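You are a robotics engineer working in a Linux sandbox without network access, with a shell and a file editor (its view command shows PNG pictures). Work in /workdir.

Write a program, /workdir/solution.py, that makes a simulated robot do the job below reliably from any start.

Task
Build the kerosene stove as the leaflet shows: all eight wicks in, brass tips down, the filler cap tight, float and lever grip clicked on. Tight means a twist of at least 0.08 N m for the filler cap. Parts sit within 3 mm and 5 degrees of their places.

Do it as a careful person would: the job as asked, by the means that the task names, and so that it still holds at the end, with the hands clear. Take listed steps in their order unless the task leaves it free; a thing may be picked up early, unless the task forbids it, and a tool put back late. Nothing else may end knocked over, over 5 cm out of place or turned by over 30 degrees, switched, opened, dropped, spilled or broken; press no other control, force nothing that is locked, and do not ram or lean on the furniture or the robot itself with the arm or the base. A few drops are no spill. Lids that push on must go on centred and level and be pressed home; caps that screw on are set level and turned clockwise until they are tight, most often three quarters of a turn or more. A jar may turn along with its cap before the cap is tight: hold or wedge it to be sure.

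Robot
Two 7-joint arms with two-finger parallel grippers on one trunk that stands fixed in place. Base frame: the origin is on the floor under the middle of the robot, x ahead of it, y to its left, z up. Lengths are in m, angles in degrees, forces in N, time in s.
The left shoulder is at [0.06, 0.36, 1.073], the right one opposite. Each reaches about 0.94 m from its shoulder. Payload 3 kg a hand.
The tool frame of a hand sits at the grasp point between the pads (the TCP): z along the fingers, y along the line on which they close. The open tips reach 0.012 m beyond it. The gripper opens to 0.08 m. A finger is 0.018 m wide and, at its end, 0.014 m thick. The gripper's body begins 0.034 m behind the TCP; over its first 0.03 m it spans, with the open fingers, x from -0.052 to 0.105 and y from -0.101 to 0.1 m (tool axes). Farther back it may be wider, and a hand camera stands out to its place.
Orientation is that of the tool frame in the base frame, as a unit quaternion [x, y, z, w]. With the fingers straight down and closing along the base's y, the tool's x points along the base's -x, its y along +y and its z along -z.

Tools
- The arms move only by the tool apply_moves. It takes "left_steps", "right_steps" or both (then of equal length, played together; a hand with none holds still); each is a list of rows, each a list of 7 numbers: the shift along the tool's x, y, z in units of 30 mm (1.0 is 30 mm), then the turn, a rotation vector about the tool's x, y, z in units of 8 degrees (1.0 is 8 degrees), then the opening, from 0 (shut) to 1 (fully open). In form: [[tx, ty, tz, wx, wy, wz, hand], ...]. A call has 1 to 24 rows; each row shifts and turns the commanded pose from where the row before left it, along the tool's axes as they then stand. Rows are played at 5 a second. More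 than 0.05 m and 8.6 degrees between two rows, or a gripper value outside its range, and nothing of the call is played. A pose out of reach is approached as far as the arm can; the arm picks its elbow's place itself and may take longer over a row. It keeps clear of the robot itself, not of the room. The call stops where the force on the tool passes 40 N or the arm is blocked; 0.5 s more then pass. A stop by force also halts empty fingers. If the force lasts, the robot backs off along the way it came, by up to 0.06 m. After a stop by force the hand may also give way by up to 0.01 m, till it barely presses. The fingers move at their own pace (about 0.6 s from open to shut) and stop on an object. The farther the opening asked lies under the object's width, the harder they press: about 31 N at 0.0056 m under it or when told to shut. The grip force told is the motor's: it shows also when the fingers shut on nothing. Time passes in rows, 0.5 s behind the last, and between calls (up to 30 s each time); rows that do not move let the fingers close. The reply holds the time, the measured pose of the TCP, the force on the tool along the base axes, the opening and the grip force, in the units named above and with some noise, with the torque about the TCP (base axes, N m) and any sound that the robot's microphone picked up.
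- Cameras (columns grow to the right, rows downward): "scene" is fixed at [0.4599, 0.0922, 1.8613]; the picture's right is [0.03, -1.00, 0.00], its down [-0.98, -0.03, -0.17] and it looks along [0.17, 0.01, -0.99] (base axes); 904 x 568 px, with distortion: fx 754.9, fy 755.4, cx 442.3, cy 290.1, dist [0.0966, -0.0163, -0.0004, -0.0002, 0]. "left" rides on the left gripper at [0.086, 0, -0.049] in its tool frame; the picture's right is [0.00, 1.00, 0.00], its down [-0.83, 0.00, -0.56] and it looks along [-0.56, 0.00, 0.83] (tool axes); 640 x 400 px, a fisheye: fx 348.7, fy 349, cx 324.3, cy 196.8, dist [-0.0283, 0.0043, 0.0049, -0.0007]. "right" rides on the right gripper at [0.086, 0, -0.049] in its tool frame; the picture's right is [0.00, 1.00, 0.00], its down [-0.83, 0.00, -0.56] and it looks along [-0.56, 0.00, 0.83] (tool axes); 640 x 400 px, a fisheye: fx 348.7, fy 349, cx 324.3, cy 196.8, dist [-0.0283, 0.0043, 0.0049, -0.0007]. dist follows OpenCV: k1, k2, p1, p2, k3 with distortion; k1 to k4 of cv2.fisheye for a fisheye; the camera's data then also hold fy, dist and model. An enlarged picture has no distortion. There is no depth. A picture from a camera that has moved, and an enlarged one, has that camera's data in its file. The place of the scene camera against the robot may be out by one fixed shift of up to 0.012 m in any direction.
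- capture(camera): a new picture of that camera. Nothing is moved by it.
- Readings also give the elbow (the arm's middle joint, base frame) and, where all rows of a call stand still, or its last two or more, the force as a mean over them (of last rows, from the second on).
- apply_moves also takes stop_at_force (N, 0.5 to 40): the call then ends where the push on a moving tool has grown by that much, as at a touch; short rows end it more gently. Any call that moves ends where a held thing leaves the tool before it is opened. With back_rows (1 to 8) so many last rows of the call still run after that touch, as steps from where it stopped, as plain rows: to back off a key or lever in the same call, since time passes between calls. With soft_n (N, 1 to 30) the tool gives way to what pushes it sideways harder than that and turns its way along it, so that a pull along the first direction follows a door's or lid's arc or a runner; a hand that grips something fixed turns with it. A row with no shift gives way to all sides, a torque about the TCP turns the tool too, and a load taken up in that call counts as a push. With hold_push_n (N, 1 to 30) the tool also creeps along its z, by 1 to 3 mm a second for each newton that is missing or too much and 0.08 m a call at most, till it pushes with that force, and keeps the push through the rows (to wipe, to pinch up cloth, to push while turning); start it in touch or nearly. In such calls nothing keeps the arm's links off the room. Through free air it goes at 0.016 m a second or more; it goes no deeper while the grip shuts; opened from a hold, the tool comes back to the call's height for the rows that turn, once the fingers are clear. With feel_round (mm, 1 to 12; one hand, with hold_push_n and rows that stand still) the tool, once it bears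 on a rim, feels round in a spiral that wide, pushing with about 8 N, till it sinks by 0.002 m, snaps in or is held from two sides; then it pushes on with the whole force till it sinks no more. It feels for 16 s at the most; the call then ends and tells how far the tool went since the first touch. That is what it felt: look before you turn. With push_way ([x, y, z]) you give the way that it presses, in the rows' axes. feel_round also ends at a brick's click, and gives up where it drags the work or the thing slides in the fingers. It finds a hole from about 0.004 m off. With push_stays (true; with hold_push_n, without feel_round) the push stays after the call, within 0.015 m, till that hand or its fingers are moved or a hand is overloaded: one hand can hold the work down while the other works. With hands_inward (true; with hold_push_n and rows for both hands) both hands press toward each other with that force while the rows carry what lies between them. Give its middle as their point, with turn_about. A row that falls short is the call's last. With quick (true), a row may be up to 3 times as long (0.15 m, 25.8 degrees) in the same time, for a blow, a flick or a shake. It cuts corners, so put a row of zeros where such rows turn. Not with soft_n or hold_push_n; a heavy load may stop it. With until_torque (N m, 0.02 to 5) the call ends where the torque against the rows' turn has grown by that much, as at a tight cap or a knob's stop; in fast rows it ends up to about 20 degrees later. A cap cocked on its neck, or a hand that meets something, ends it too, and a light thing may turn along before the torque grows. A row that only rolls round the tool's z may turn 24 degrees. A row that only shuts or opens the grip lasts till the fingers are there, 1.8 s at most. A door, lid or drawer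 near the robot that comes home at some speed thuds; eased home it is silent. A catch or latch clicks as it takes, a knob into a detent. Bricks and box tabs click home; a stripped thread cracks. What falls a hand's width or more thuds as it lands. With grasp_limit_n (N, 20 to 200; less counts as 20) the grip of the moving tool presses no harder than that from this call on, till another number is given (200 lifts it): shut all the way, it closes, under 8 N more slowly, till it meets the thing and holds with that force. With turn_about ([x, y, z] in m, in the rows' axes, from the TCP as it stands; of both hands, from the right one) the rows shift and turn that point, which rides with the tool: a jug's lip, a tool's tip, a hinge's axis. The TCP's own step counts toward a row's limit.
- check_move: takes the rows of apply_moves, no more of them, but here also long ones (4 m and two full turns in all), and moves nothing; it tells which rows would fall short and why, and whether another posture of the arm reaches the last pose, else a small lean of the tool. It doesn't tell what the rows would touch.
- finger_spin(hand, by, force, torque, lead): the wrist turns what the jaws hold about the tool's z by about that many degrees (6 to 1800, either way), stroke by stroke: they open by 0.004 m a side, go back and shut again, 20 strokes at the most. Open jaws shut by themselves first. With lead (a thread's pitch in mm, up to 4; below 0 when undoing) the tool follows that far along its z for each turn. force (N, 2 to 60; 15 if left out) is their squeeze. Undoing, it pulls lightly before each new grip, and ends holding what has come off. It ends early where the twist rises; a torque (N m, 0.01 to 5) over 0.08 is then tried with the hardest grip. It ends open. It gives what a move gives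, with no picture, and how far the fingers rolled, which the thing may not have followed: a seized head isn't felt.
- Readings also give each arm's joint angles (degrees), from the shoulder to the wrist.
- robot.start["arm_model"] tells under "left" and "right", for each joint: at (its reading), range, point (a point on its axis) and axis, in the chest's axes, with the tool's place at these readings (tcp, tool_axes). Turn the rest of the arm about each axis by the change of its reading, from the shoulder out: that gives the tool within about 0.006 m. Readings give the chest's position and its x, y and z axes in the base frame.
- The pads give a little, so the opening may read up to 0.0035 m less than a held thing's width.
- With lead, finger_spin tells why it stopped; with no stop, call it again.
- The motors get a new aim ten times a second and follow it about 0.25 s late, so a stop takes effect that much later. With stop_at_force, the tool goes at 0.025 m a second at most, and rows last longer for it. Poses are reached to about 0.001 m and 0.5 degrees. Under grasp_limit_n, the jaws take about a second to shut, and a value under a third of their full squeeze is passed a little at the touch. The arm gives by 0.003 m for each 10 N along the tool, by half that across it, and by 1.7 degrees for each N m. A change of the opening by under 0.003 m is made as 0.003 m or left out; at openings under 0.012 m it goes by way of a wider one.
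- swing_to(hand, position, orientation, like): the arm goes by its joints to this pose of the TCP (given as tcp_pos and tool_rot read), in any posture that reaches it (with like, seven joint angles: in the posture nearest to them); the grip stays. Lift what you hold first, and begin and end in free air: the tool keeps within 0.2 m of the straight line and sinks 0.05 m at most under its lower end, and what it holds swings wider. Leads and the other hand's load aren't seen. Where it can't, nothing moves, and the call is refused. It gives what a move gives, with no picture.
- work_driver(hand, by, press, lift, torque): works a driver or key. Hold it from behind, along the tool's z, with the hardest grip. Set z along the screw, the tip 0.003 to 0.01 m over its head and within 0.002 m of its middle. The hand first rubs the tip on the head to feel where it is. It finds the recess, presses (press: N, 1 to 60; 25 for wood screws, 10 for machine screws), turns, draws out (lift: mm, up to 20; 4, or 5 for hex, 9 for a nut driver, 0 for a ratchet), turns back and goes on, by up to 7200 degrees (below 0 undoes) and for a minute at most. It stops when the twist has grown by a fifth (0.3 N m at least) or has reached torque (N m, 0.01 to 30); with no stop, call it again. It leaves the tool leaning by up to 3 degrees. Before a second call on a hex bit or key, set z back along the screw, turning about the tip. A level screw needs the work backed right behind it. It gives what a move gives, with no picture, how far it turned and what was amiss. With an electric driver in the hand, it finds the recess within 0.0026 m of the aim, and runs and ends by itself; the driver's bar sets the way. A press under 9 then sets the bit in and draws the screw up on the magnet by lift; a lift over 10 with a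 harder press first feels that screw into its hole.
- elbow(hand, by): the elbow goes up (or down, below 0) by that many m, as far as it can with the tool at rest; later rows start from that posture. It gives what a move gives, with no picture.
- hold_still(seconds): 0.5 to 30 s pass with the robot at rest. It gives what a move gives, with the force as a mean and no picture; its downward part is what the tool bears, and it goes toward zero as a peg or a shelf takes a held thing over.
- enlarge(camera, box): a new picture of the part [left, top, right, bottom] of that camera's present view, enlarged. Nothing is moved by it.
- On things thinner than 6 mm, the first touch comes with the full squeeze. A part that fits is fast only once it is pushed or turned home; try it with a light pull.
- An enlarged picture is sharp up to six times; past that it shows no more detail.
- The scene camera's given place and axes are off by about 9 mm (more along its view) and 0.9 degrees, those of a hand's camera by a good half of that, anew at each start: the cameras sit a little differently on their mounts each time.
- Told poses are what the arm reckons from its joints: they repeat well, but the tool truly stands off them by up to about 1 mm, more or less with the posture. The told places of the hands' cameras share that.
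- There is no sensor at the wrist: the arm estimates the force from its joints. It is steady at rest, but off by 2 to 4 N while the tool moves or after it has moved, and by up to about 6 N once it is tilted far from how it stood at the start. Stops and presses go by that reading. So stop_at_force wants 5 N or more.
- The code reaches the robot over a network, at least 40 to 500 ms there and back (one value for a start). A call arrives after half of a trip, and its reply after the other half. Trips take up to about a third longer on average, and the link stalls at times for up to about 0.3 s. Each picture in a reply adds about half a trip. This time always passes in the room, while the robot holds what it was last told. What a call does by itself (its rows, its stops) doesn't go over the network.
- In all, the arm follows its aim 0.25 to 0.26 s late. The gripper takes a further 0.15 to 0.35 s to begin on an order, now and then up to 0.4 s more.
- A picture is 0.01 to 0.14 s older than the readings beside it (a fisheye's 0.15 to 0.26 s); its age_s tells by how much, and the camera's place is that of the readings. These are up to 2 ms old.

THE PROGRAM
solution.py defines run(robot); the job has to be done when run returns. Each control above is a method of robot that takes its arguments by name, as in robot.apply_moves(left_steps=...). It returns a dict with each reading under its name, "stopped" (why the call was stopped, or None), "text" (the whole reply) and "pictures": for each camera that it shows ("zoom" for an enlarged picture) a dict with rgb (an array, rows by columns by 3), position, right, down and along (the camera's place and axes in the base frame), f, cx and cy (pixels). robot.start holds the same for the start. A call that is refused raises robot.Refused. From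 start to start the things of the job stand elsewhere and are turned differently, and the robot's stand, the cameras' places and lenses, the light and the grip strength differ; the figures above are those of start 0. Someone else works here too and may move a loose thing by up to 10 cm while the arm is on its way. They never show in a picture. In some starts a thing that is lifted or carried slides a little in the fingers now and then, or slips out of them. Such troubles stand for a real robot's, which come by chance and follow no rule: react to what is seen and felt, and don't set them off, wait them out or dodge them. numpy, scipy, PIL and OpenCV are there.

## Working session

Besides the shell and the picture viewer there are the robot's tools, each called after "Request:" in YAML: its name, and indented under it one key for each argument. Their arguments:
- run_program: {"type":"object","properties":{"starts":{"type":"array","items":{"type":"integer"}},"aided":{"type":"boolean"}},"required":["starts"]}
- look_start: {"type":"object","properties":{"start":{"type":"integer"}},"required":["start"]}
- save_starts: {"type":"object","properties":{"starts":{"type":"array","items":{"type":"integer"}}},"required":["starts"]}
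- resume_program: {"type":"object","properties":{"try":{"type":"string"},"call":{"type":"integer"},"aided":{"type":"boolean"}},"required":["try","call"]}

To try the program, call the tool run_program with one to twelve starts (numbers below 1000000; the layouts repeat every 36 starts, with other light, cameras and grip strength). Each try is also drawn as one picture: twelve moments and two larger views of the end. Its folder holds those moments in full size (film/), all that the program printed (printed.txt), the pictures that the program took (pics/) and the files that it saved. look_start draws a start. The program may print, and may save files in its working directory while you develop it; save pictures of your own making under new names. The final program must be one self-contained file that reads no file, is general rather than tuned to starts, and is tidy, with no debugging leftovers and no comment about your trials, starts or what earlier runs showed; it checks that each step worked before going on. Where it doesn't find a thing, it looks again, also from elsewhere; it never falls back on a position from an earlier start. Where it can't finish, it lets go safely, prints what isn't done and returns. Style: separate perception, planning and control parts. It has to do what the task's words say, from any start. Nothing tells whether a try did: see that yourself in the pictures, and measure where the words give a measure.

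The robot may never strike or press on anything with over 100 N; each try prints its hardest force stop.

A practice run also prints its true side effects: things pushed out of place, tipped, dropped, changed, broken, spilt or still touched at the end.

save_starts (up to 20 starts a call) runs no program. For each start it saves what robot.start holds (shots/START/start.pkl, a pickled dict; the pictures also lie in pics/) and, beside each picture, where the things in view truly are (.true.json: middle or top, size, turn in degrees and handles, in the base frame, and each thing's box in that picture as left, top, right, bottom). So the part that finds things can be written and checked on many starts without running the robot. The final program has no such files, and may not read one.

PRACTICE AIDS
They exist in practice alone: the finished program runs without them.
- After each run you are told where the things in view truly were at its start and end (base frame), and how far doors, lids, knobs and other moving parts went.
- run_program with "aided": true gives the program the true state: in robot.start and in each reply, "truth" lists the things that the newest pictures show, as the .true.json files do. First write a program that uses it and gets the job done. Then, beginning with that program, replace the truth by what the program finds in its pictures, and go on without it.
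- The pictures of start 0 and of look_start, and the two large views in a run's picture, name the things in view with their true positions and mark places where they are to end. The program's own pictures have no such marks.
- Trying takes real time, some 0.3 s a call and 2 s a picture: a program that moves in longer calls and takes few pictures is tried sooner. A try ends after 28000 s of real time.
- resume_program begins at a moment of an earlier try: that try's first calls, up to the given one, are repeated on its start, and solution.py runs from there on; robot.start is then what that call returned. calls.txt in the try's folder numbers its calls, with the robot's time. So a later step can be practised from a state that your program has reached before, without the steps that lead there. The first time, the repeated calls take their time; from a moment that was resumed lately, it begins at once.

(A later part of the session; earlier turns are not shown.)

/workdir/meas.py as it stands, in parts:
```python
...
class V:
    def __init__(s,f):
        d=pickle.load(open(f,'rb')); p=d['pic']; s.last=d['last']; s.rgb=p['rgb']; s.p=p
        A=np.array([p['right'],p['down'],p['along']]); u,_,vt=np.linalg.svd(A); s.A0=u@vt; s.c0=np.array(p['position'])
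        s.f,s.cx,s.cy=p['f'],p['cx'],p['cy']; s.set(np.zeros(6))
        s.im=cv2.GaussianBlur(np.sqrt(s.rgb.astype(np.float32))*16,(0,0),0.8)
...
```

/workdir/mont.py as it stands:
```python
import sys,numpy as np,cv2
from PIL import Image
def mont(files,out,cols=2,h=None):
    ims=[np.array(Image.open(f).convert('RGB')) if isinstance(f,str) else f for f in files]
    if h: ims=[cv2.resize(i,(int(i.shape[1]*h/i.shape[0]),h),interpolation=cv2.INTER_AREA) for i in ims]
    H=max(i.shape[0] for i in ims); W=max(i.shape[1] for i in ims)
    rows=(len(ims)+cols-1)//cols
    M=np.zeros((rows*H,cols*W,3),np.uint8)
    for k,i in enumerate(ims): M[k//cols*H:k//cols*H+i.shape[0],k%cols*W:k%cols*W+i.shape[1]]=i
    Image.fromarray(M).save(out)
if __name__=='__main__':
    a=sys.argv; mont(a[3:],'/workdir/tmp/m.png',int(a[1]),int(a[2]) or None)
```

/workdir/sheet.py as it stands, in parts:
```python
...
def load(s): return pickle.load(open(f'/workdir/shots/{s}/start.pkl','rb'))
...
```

View /workdir/tmp/m.png

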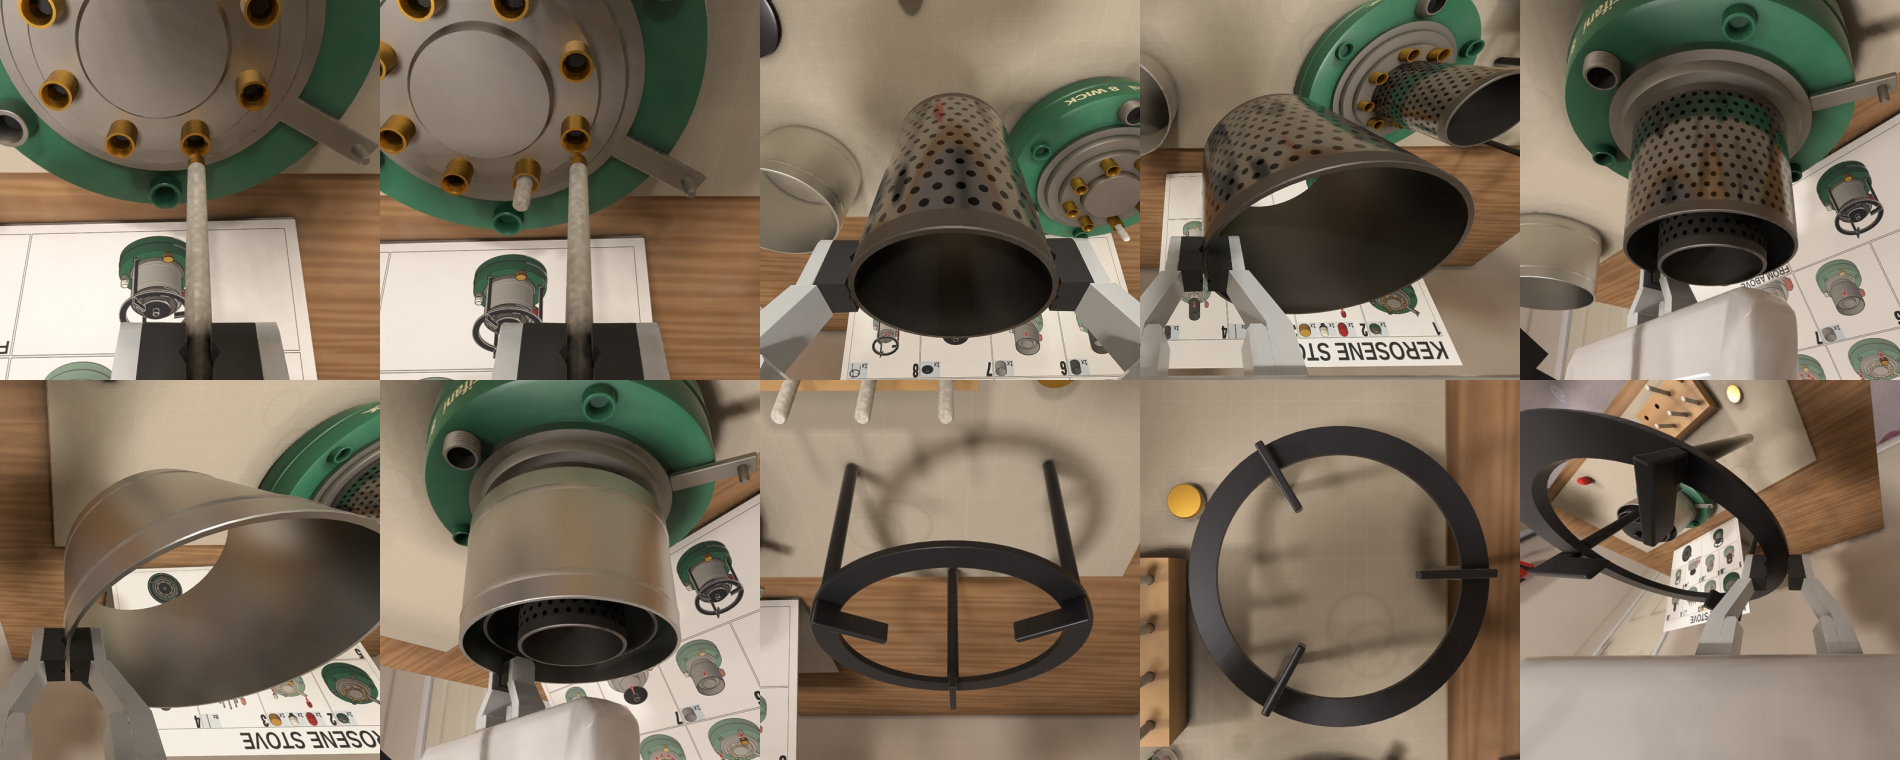

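```bash
cd /workdir
mkdir -p src; cat > src/a_geometry.py <<'E'
"""Builds the eight-wick kerosene stove with two arms, by the hand cameras and by touch.

The file has five parts: geometry, the shapes of the things, perception, planning and control.
Lengths are in metres unless a name or a note says millimetres. A pose is a 4 x 4 matrix; the
pose of a part has its origin in the middle of the part's foot and its z along the part's axis.
"""
import cv2
import numpy as np
from scipy.optimize import least_squares
from scipy.spatial.transform import Rotation

MM = 0.001
UP = np.array([0.0, 0.0, 1.0])
HANDS = ("left", "right")


# ======================================================================================
# Geometry
# ======================================================================================

def unit(v):
    return v / np.maximum(np.linalg.norm(v, axis=-1, keepdims=True), 1e-12)


def frame(rotation=np.eye(3), position=(0, 0, 0)):
    """A pose, or a stack of poses, from rotations and positions."""
    rotation, position = np.asarray(rotation, float), np.asarray(position, float)
    pose = np.zeros(np.broadcast_shapes(rotation.shape[:-2], position.shape[:-1]) + (4, 4))
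    pose[..., :3, :3], pose[..., :3, 3], pose[..., 3, 3] = rotation, position, 1
    return pose


def shift(x=0.0, y=0.0, z=0.0):
    return frame(position=np.stack(np.broadcast_arrays(x, y, z), -1))


def turn(axis, degrees):
    """The turn, or a stack of turns, about the axis "x", "y" or "z"."""
    vectors = np.radians(np.asarray(degrees, float))[..., None] * np.eye(3)["xyz".index(axis)]
    return frame(Rotation.from_rotvec(vectors.reshape(-1, 3)).as_matrix().reshape(vectors.shape + (3,)))


def twist(six):
    """The pose for a shift and a rotation vector."""
    six = np.asarray(six, float)
    return frame(Rotation.from_rotvec(six[..., 3:]).as_matrix(), six[..., :3])


def untwist(pose):
    return np.concatenate([pose[..., :3, 3], Rotation.from_matrix(pose[..., :3, :3]).as_rotvec()], -1)


def inverse(pose):
    return np.linalg.inv(pose)


def carry(pose, points):
    """Points given in the frame of a pose (or of a stack of poses), in the frame outside it."""
    points = np.asarray(points, float)
    if points.ndim == 1:
        return pose[..., :3, :3] @ points + pose[..., :3, 3]
    return points @ np.swapaxes(pose[..., :3, :3], -1, -2) + pose[..., None, :3, 3]


def with_axis(position, axis):
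    """A pose with its z along the axis and its y level."""
    axis = unit(np.asarray(axis, float))
    side = np.cross(UP, axis)
    side = unit(side) if np.linalg.norm(side) > 1e-4 else np.array([0.0, 1.0, 0.0])
    return frame(np.stack([np.cross(side, axis), side, axis], 1), position)


def polar(radius, degrees):
    return radius * np.cos(np.radians(degrees)), radius * np.sin(np.radians(degrees))


def angle_between(a, b):
    return np.degrees(np.arccos(np.clip(np.sum(unit(a) * unit(b), -1), -1, 1)))


def lean(pose):
    """By how many degrees the z of a pose leans from the vertical."""
    return angle_between(pose[..., :3, 2], UP)


def heading(pose):
    return np.degrees(np.arctan2(pose[..., 1, 0], pose[..., 0, 0]))


def grid(*axes):
    """Every combination of the values, one array for each axis."""
    return [a.ravel() for a in np.meshgrid(*axes, indexing="ij")]


class Turned:
    """A turned solid: a closed outline of (radius, height) in mm, anticlockwise, about an upright axis.

    The corners named in `faint` make no edge that a camera could rely on."""

    def __init__(self, outline, at=(0, 0), faint=(), clear=False):
        self.corners = np.array(outline, float) * MM
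        self.at = np.array([*at, 0]) * MM
        self.faint, self.clear = set(faint), clear
        self.sides = np.roll(self.corners, -1, 0) - self.corners
        self.normals = unit(self.sides[:, ::-1] * [1, -1])
        self.radius = self.corners[:, 0].max()
        self.foot, self.top = self.corners[:, 1].min(), self.corners[:, 1].max()

    def edges(self, eye, spacing):
        """Points and tangents of the rims and flanks that an eye sees if nothing is in between."""
        eye = eye - self.at
        reach, bearing = np.hypot(*eye[:2]), np.arctan2(eye[1], eye[0])
        points, tangents = [np.zeros((0, 3))], [np.zeros((0, 3))]
        for i, (r, z) in enumerate(self.corners):
            if r > 0 and i not in self.faint:
                a = np.linspace(0, 2 * np.pi, int(np.clip(2 * np.pi * r / spacing, 14, 150)), endpoint=False)
                before, after = [n[0] * (reach * np.cos(a - bearing) - r) + n[1] * (eye[2] - z) > 0
                                 for n in (self.normals[i - 1], self.normals[i])]
                convex = self.sides[i - 1] @ self.normals[i] > 0
                a = a[before | after if convex else before & after]
                points.append(np.stack([r * np.cos(a), r * np.sin(a), z + 0 * a], 1))
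                tangents.append(np.stack([-np.sin(a), np.cos(a), 0 * a], 1))
            (out, rise), (dr, dz) = self.normals[i], self.sides[i]
            if out > 0.2 and r + dr > 0 and abs(r - rise * (eye[2] - z) / out) < reach:
                spread = np.arccos((r - rise * (eye[2] - z) / out) / reach)
                count = int(np.clip(round(np.hypot(dr, dz) / spacing), 1, 40))
                along = (np.arange(count)[:, None] + 0.5) / count
                for a in (bearing - spread, bearing + spread):
                    line = np.array([dr * np.cos(a), dr * np.sin(a), dz])
                    points.append([r * np.cos(a), r * np.sin(a), z] + along * line)
                    tangents.append(np.tile(unit(line), (count, 1)))
        return np.vstack(points) + self.at, np.vstack(tangents)

    def hides(self, points, eye, slack=0.6 * MM):
        """Which points lie behind this solid as seen from the eye."""
        hidden = np.zeros(len(points), bool)
        if self.clear:
            return hidden
        start, way = points - self.at, unit(eye - points)
        middle = np.array([0, 0, (self.foot + self.top) / 2])
        near = np.linalg.norm(np.cross(middle - start, way), axis=1) < np.hypot(self.radius, middle[2] - self.foot)
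        start, way, far = start[near, None], way[near, None], np.linalg.norm(eye - points[near], axis=1)[:, None]
        (r, z), (dr, dz) = self.corners.T, self.sides.T
        flat = np.abs(dz) < 1e-6
        with np.errstate(divide="ignore", invalid="ignore"):
            t = (z - start[..., 2]) / way[..., 2]
            share = (np.linalg.norm(start[..., :2] + t[..., None] * way[..., :2], axis=-1) - r) / dr
            hit = flat & (t > slack) & (t < far) & (share >= 0) & (share <= 1)
            base, slope = r + dr / dz * (start[..., 2] - z), dr / dz * way[..., 2]
            a = np.sum(way[..., :2] ** 2, -1) - slope ** 2
            b = np.sum(way[..., :2] * start[..., :2], -1) - base * slope
            root = np.sqrt(b ** 2 - a * (np.sum(start[..., :2] ** 2, -1) - base ** 2))
            for t in ((-b - root) / a, (-b + root) / a):
                share = (start[..., 2] + t * way[..., 2] - z) / dz
                hit |= ~flat & (t > slack) & (t < far) & (share >= 0) & (share <= 1)
        hidden[near] = hit.any(1)
        return hidden


class Shape:
    """A thing made of turned solids and straight edges (pairs of ends, in mm).

    `tint` weighs brightness, redness and yellowness by how well they show the thing's edges."""

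    def __init__(self, solids, lines=(), tint=(1.0, 1.0, 1.0)):
        self.solids, self.tint = solids, tint
        self.lines = np.array(lines, float).reshape(-1, 2, 3) * MM
        self.radius = max(np.hypot(*s.at[:2]) + s.radius for s in solids)
        self.height = max(s.top for s in solids)
        self.middle = np.array([0, 0, self.height / 2])
        self.size = np.hypot(self.radius, self.height / 2)

    def hides(self, points, eye):
        return np.any([s.hides(points, eye) for s in self.solids], 0)

    def edges(self, eye, spacing):
        parts = [s.edges(eye, spacing) for s in self.solids]
        for a, b in self.lines:
            count = int(np.clip(np.linalg.norm(b - a) / spacing, 2, 60))
            parts.append((a + (np.arange(count)[:, None] + 0.5) / count * (b - a), np.tile(unit(b - a), (count, 1))))
        points, tangents = (np.vstack(p) for p in zip(*parts))
        seen = ~self.hides(points, eye)
        return points[seen], tangents[seen]

    def skin(self, spacing=5 * MM):
        """Points all over the thing."""
        points = []
        for s in self.solids:
            for corner, side in zip(s.corners, s.sides):
                for share in np.arange(0, 1, spacing / max(np.hypot(*side), spacing)):
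                    r, z = corner + share * side
                    a = np.linspace(0, 360, int(2 * np.pi * r / spacing) + 6, endpoint=False)
                    points.append(np.stack([*polar(r, a), z + 0 * a], 1) + s.at)
        return np.vstack(points)

E
cat > src/c_vision.py <<'E'

# ======================================================================================
# Perception
# ======================================================================================

class View:
    """An enlarged picture of a hand camera, with the camera's corrected pose."""

    def __init__(self, picture, mount=np.eye(4), hidden_by=()):
        axes = Rotation.from_matrix(np.stack([picture["right"], picture["down"], picture["along"]], 1))
        self.told = frame(axes.as_matrix(), picture["position"])
        self.pose = self.told @ mount
        self.f, self.centre = picture["f"], np.array([picture["cx"], picture["cy"]])
        self.rgb = picture["rgb"]
        self.hidden_by = list(hidden_by)
        red, green, blue = np.moveaxis(np.log(self.rgb.astype(np.float32) + 14), 2, 0)
        self.colour = np.stack([(red + green + blue) / 3, red - green, (red + green) / 2 - blue], 2)
        self.fields = {}

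    @property
    def eye(self):
        return self.pose[:3, 3]

    def project(self, points):
        local = (points - self.eye) @ self.pose[:3, :3]
        return self.centre + self.f * local[..., :2] / np.maximum(local[..., 2:], 1e-3)

    def rays(self, pixels):
        local = np.concatenate([(pixels - self.centre) / self.f, np.ones(pixels.shape[:-1] + (1,))], -1)
        return unit(local @ self.pose[:3, :3].T)

    def pixel_size(self, points):
        return (points - self.eye) @ self.pose[:3, 2] / self.f

    def shows(self, points, others=()):
        """Which points are in the picture and not behind the hand or one of the (shape, pose) given."""
        pixels = self.project(points)
        seen = np.all((pixels > 3) & (pixels < np.array(self.rgb.shape[1::-1]) - 4), -1)
        for shape, pose in (*self.hidden_by, *others):
            back = inverse(pose)
            seen[seen] = ~shape.hides(carry(back, points[seen]), carry(back, self.eye))
        return seen

    def tinted(self, tint):
        if tint not in self.fields:
            self.fields[tint] = cv2.GaussianBlur(self.colour * np.float32(tint), (0, 0), 1.0)
        return self.fields[tint]

    def edge_field(self, tint, blur):
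        key = (tint, round(blur * 2))
        if key not in self.fields:
            self.fields[key] = edge_field(self.tinted(tint), max(key[1] / 2, 0.6))
        return self.fields[key]


def sample(image, pixels):
    """The image at any array of pixel positions."""
    flat = pixels.reshape(-1, 2).astype(np.float32)
    padded = np.zeros((-(-len(flat) // 1024) * 1024 + 1024, 2), np.float32)
    padded[:len(flat)] = flat
    values = cv2.remap(image, padded.reshape(-1, 1024, 2), None, cv2.INTER_LINEAR, borderMode=cv2.BORDER_REPLICATE)
    return values.reshape(len(padded), -1)[:len(flat)].reshape(pixels.shape[:-1] + image.shape[2:])


def edge_field(image, blur):
    """For each pixel the cosine and sine of twice the direction across its edge, scaled by how clear that is."""
    gx, gy = cv2.Sobel(image, -1, 1, 0, scale=1 / 8), cv2.Sobel(image, -1, 0, 1, scale=1 / 8)
    tensor = np.stack([(gx * gx - gy * gy).sum(2), (2 * gx * gy).sum(2), (gx * gx + gy * gy).sum(2)], 2)
    floor = max(4 * float(np.percentile(tensor[::4, ::4, 2], 30)), 0.008 ** 2)
    tensor = cv2.GaussianBlur(tensor, (0, 0), blur)
    return tensor[..., :2] / (tensor[..., 2:] + 2 * floor)


def visible_edges(view, shape, pose, others=(), spacing=None):
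    """The edge points of a shape that a view shows, and their tangents, in the base frame."""
    spacing = spacing or max(shape.size / 25, 5 * view.pixel_size(carry(pose, shape.middle)))
    points, tangents = shape.edges(carry(inverse(pose), view.eye), spacing)
    points, tangents = carry(pose, points), tangents @ pose[:3, :3].T
    seen = view.shows(points, others)
    return points[seen], tangents[seen]


def edge_support(view, tint, points, tangents, tolerance):
    """From -1 to 1 for each point: how clearly the picture has an edge there that runs along the tangent."""
    pixels = view.project(points)
    along = unit(view.project(points + tangents * MM) - pixels)
    blur = np.clip(tolerance / np.median(view.pixel_size(points)), 0.5, 12)
    field = sample(view.edge_field(tint, blur), pixels)
    return field[..., 0] * (along[..., 1] ** 2 - along[..., 0] ** 2) - field[..., 1] * 2 * along[..., 0] * along[..., 1]


def support(views, shape, pose, others=(), tolerance=0.1 * MM):
    """The support of all edge points of a shape that the views show."""
    values = [np.zeros(0)]
    for view in views:
        points, tangents = visible_edges(view, shape, pose, others)
        if len(points):
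            values.append(edge_support(view, shape.tint, points, tangents, tolerance))
    return np.concatenate(values)


def score(views, shape, pose, others=()):
    """How well the views bear out a shape at a pose: near 0 where it is not, over 0.5 where it is."""
    values = support(views, shape, pose, others)
    return values.sum() / (len(values) + 5)


def best_moves(views, shape, pose, moves, tolerance, others=(), keep=1):
    """Of a stack of small moves of a pose (in the base frame), the poses that the views support best."""
    total = np.zeros(len(moves))
    for view in views:
        points, tangents = visible_edges(view, shape, pose, others)
        if len(points):
            step = len(points) // 250 + 1
            moved, turned = carry(moves, points[::step]), tangents[::step] @ np.swapaxes(moves[:, :3, :3], 1, 2)
            total += edge_support(view, shape.tint, moved, turned, tolerance).sum(1) * step
    poses, found = moves @ pose, []
    marks = carry(poses, np.array([[shape.radius, 0, 0], [0, 0, shape.height]]))
    for _ in range(keep):
        best = np.argmax(total)
        found.append(poses[best])
        total[np.linalg.norm(marks - marks[best], axis=2).max(1) < 2.5 * tolerance] = -np.inf
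    return found


def nearest_edges(view, tint, points, tangents, reach):
    """For each point, the plane through the eye and the picture's edge beside it, and a weight for it."""
    pixels = view.project(points)
    along = unit(view.project(points + tangents * MM) - pixels)
    across = along[:, ::-1] * [1, -1]
    width = max(reach / np.median(view.pixel_size(points)), 1.5)
    steps = np.arange(-np.ceil(width) - 1, np.ceil(width) + 1.1, 0.5)
    line = pixels[:, None] + across[:, None] * steps[:, None]
    values = sum(sample(view.tinted(tint), line + k * along[:, None]) for k in (-1.5, 0, 1.5)) / 3
    slope, steps = np.linalg.norm(values[:, 2:] - values[:, :-2], axis=2), steps[1:-1]
    peaks = (slope[:, 1:-1] >= slope[:, :-2]) & (slope[:, 1:-1] > slope[:, 2:])
    merit = peaks * np.sqrt(slope[:, 1:-1]) * np.exp(-0.7 * (steps[1:-1] / width) ** 2)
    row, best = np.arange(len(points)), np.argmax(merit, 1) + 1
    before, top, after = slope[row, best - 1], slope[row, best], slope[row, best + 1]
    offset = steps[best] + np.clip(0.25 * (before - after) / np.minimum(before - 2 * top + after, -1e-9), -0.5, 0.5)
    found = pixels + across * offset[:, None]
    normals = unit(np.cross(view.rays(found), view.rays(found + along)))
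    return normals, peaks.any(1) * top ** 2 / (top ** 2 + 0.025 ** 2)


def refine(views, shape, pose, freedom, reaches, others=(), anchor=None, expected=None):
    """Moves a pose till the shape's edges lie on the edges in the views.

    `freedom` tells how far it may stray from the expected pose along (mm) and about (degrees) the axes
    of the `anchor` frame; `reaches` (mm) are how far off an edge is sought in each round."""
    expected = pose if expected is None else expected
    anchor = frame(position=expected[:3, 3]) if anchor is None else anchor
    stiffness = 1 / np.maximum(np.array(freedom) * np.repeat([MM, np.pi / 180], 3), 1e-7) ** 2
    back = inverse(anchor)
    for reach in np.array(reaches) * MM:
        planes = []
        for view in views:
            points, tangents = visible_edges(view, shape, pose, others)
            if len(points):
                normals, weights = nearest_edges(view, shape.tint, points, tangents, reach)
                noise = np.maximum(reach / 4, 0.6 * view.pixel_size(points))
                planes.append((carry(inverse(pose), points), normals @ anchor[:3, :3],
                               normals @ (view.eye - anchor[:3, 3]), weights, noise))
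        if not planes:
            break
        points, normals, levels, weights, noise = (np.concatenate(p) for p in zip(*planes))
        for _ in range(4):
            local = carry(back @ pose, points)
            miss = np.sum(local * normals, 1) - levels
            slopes = np.hstack([normals, np.cross(local, normals)])
            trust = weights / (noise ** 2 + miss ** 2) / 8
            strayed = untwist(back @ pose @ inverse(expected) @ anchor)
            step = np.linalg.solve((slopes.T * trust) @ slopes + np.diag(stiffness),
                                   -(slopes.T * trust) @ miss - stiffness * strayed)
            pose = anchor @ twist(strayed + step) @ back @ expected
    return pose

E
cat > tools.py <<'E'
import pickle,glob,numpy as np,cv2,sys
from mont import mont
def load_src(*names):
    g={}
    exec(''.join(open(f).read() for f in sorted(glob.glob('/workdir/src/*.py')) if not names or f.split('/')[-1][0] in names),g); return g
def overlay(g,view,items,others=(),scale=1,crop=None):
    im=cv2.resize(view.rgb,None,fx=scale,fy=scale,interpolation=cv2.INTER_CUBIC).copy()
    for shape,pose in items:
        P,T=g['visible_edges'](view,shape,pose,others)
        for u in view.project(P):
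            q=np.round((u+0.5)*scale-0.5).astype(int); im[q[1]:q[1]+2,q[0]:q[0]+2]=(0,255,255)
    return im
E
cat > m3.py <<'E'
from tools import *
g=load_src('a','c'); globals().update(g)
def getv(f):
    d=pickle.load(open(f,'rb')); return View(d['pic']),d['last']
def tool(L,h): return frame(Rotation.from_quat(L[h+'_tool_rot']).as_matrix(),L[h+'_tcp_pos'])
def fingers(w):
    return Shape([Turned([(0,-45),(17,-45),(17,-22),(10.5,-6),(10.5,12),(0,12)],at=(0,s*(w/MM/2+10))) for s in (-1,1)])
P={'grip':([(0,14),(3.3,14),(3.3,1.2),(4.3,0),(8.2,0),(11.5,4),(11.5,19),(8,23),(0,23)],16.4,(.5,2,0),(1,)),
 'float':([(0,0),(5,0),(6.2,2),(6.2,9.5),(11,9.5),(11,13.5),(10.2,13.5),(10.2,24.5),(8.3,28),(0,28)],25.4,(1,1,1),()),
 'cap':([(0,11),(11.5,11),(11.5,1.5),(12.8,0),(15,0),(15,13),(14.2,14),(0,14)],14.4,(1,1,1.5),(1,)),
 'plate':([(0,0),(28,0),(29.7,3),(29.7,6),(37,6),(37,8.5),(7,10.5),(7,19),(6.2,20),(0,20)],23.4,(1,1,1),())}
out=[]
for n,(prof,d,tint,faint) in P.items():
    prof=np.array(prof,float); vs=[]
    for k in ('own','side','under'):
        v,L=getv(f'runs/008_start7/{n}_{k}.pkl'); T=tool(L,'right'); v.hidden_by=[(fingers(L['right_gripper_width']),T)]
        sh=Shape([Turned(prof,faint=faint)],tint=tint); p=T@shift(z=d*MM)@turn('x',180)
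        a,b,c=grid(np.arange(-9,9.1,.7),np.arange(-9,9.1,.7),[-6,-3,0,3,6])
        mv=frame(position=np.stack([a,b,c],1)*MM@v.pose[:3,:3].T)
        p=best_moves([v],sh,p,mv,0.4*MM)[0]
        p=refine([v],sh,p,[5,5,5,2,2,2],[1.5,1,1,.6,.4]); vs.append([v,p])
    free=[(i,j) for i in range(len(prof)) for j in (0,1) if prof[i,0]>0 and not (j==0 and prof[i,0]==prof[:,0].max()) and not (j==1 and prof[i,1] in (0,prof[:,1].max()))]
    groups={}
    for i,j in free: groups.setdefault((j,prof[i,j]),[]).append(i)
    for it in range(4):
        for (j,_),ii in groups.items():
            best=None
            for dlt in np.arange(-1,1.01,.1)*(1 if it<2 else .4):
                q=prof.copy(); q[ii,j]+=dlt; sh=Shape([Turned(q,faint=faint)],tint=tint)
                s=0
                for v,p in vs:
                    pts,tg=visible_edges(v,sh,p); nr,w=nearest_edges(v,tint,pts,tg,0.4*MM); m=np.sum((pts-v.eye)*nr,1)
                    s+=np.mean(w*np.exp(-(m/0.00012)**2))
                s-=0.002*abs(dlt)
                if best is None or s>best[0]: best=(s,q)
            prof=best[1]
        sh=Shape([Turned(prof,faint=faint)],tint=tint)
        for e in vs: e[1]=refine([e[0]],sh,e[1],[5,5,5,2,2,2],[.6,.4,.3])
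    print(n,[tuple(round(float(a),1) for a in r) for r in prof],[round(score([v],sh,p),2) for v,p in vs])
    out+=[overlay(g,v,[(sh,p)]) for v,p in vs]
mont(out,'tmp/m.png',4,480)
E
time python3 m3.py; python3 - <<'E'
import pickle,numpy as np
from scipy.spatial.transform import Rotation as R
for s in range(0,36,5):
    st=pickle.load(open(f'/workdir/shots/{s}/start.pkl','rb'))
    for h in('left','right'):
        p=st['pictures'][h]; Q=R.from_quat(st[h+'_tool_rot']).as_matrix()
        print(s,h,(Q.T@(p['position']-st[h+'_tcp_pos'])).round(4),(Q.T@p['along']).round(3),p['cx'],p['cy'],end=' | ')
    print()
E
```

```text
grip [(0.0, 14.0), (3.4, 14.0), (3.4, 1.3), (4.3, 0.0), (8.4, 0.0), (11.5, 4.6), (11.5, 19.0), (7.9, 23.0), (0.0, 23.0)] [np.float64(0.6), np.float64(0.5), np.float64(0.7)]
float [(0.0, 0.0), (5.0, 0.0), (6.2, 2.0), (6.2, 9.5), (11.0, 9.5), (11.0, 13.8), (10.2, 13.8), (10.2, 24.5), (8.1, 28.0), (0.0, 28.0)] [np.float64(0.56), np.float64(0.56), np.float64(0.71)]
cap [(0.0, 11.0), (11.3, 11.0), (11.3, 1.9), (12.4, 0.0), (15.0, 0.0), (15.0, 13.0), (14.2, 14.0), (0.0, 14.0)] [np.float64(0.68), np.float64(0.79), np.float64(0.84)]
plate [(0.0, 0.0), (28.0, 0.0), (30.0, 4.3), (30.0, 6.0), (37.0, 6.0), (37.0, 7.8), (7.7, 9.7), (7.7, 19.5), (7.3, 20.0), (0.0, 20.0)] [np.float64(0.7), np.float64(0.72), np.float64(0.85)]
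0 left [ 0.0861  0.0004 -0.0495] [-0.562 -0.     0.827] 324.3 196.8 | 0 right [ 0.0848 -0.0002 -0.049 ] [-0.562  0.001  0.827] 324.3 196.8 | 
5 left [ 0.086  -0.0002 -0.0496] [-0.561  0.001  0.828] 324.3 196.8 | 5 right [ 0.0855  0.0012 -0.0489] [-0.562  0.     0.827] 324.3 196.8 | 
10 left [ 0.0862  0.0003 -0.0494] [-0.563  0.     0.827] 324.3 196.8 | 10 right [ 0.085   0.0002 -0.0487] [-0.563 -0.     0.826] 324.3 196.8 | 
15 left [ 0.0859 -0.0004 -0.0495] [-0.562  0.     0.827] 324.3 196.8 | 15 right [ 0.087   0.001  -0.0487] [-0.562  0.     0.827] 324.3 196.8 | 
20 left [ 0.0863 -0.0003 -0.0498] [-0.561 -0.002  0.828] 324.3 196.8 | 20 right [ 0.0856  0.0014 -0.0487] [-0.562 -0.003  0.827] 324.3 196.8 | 
25 left [ 0.0859  0.0001 -0.0496] [-0.563  0.     0.827] 324.3 196.8 | 25 right [ 0.0863 -0.0013 -0.0489] [-0.562  0.     0.827] 324.3 196.8 | 
30 left [ 0.086   0.0005 -0.0499] [-0.563 -0.     0.827] 324.3 196.8 | 30 right [ 0.0858 -0.0011 -0.0489] [-0.562 -0.     0.827] 324.3 196.8 | 
35 left [ 0.0862  0.0001 -0.0498] [-0.561  0.     0.828] 324.3 196.8 | 35 right [ 0.0859 -0.0014 -0.0486] [-0.562  0.     0.827] 324.3 196.8 | 
real	0m25.582s
user	0m25.166s
sys	0m0.379s
```

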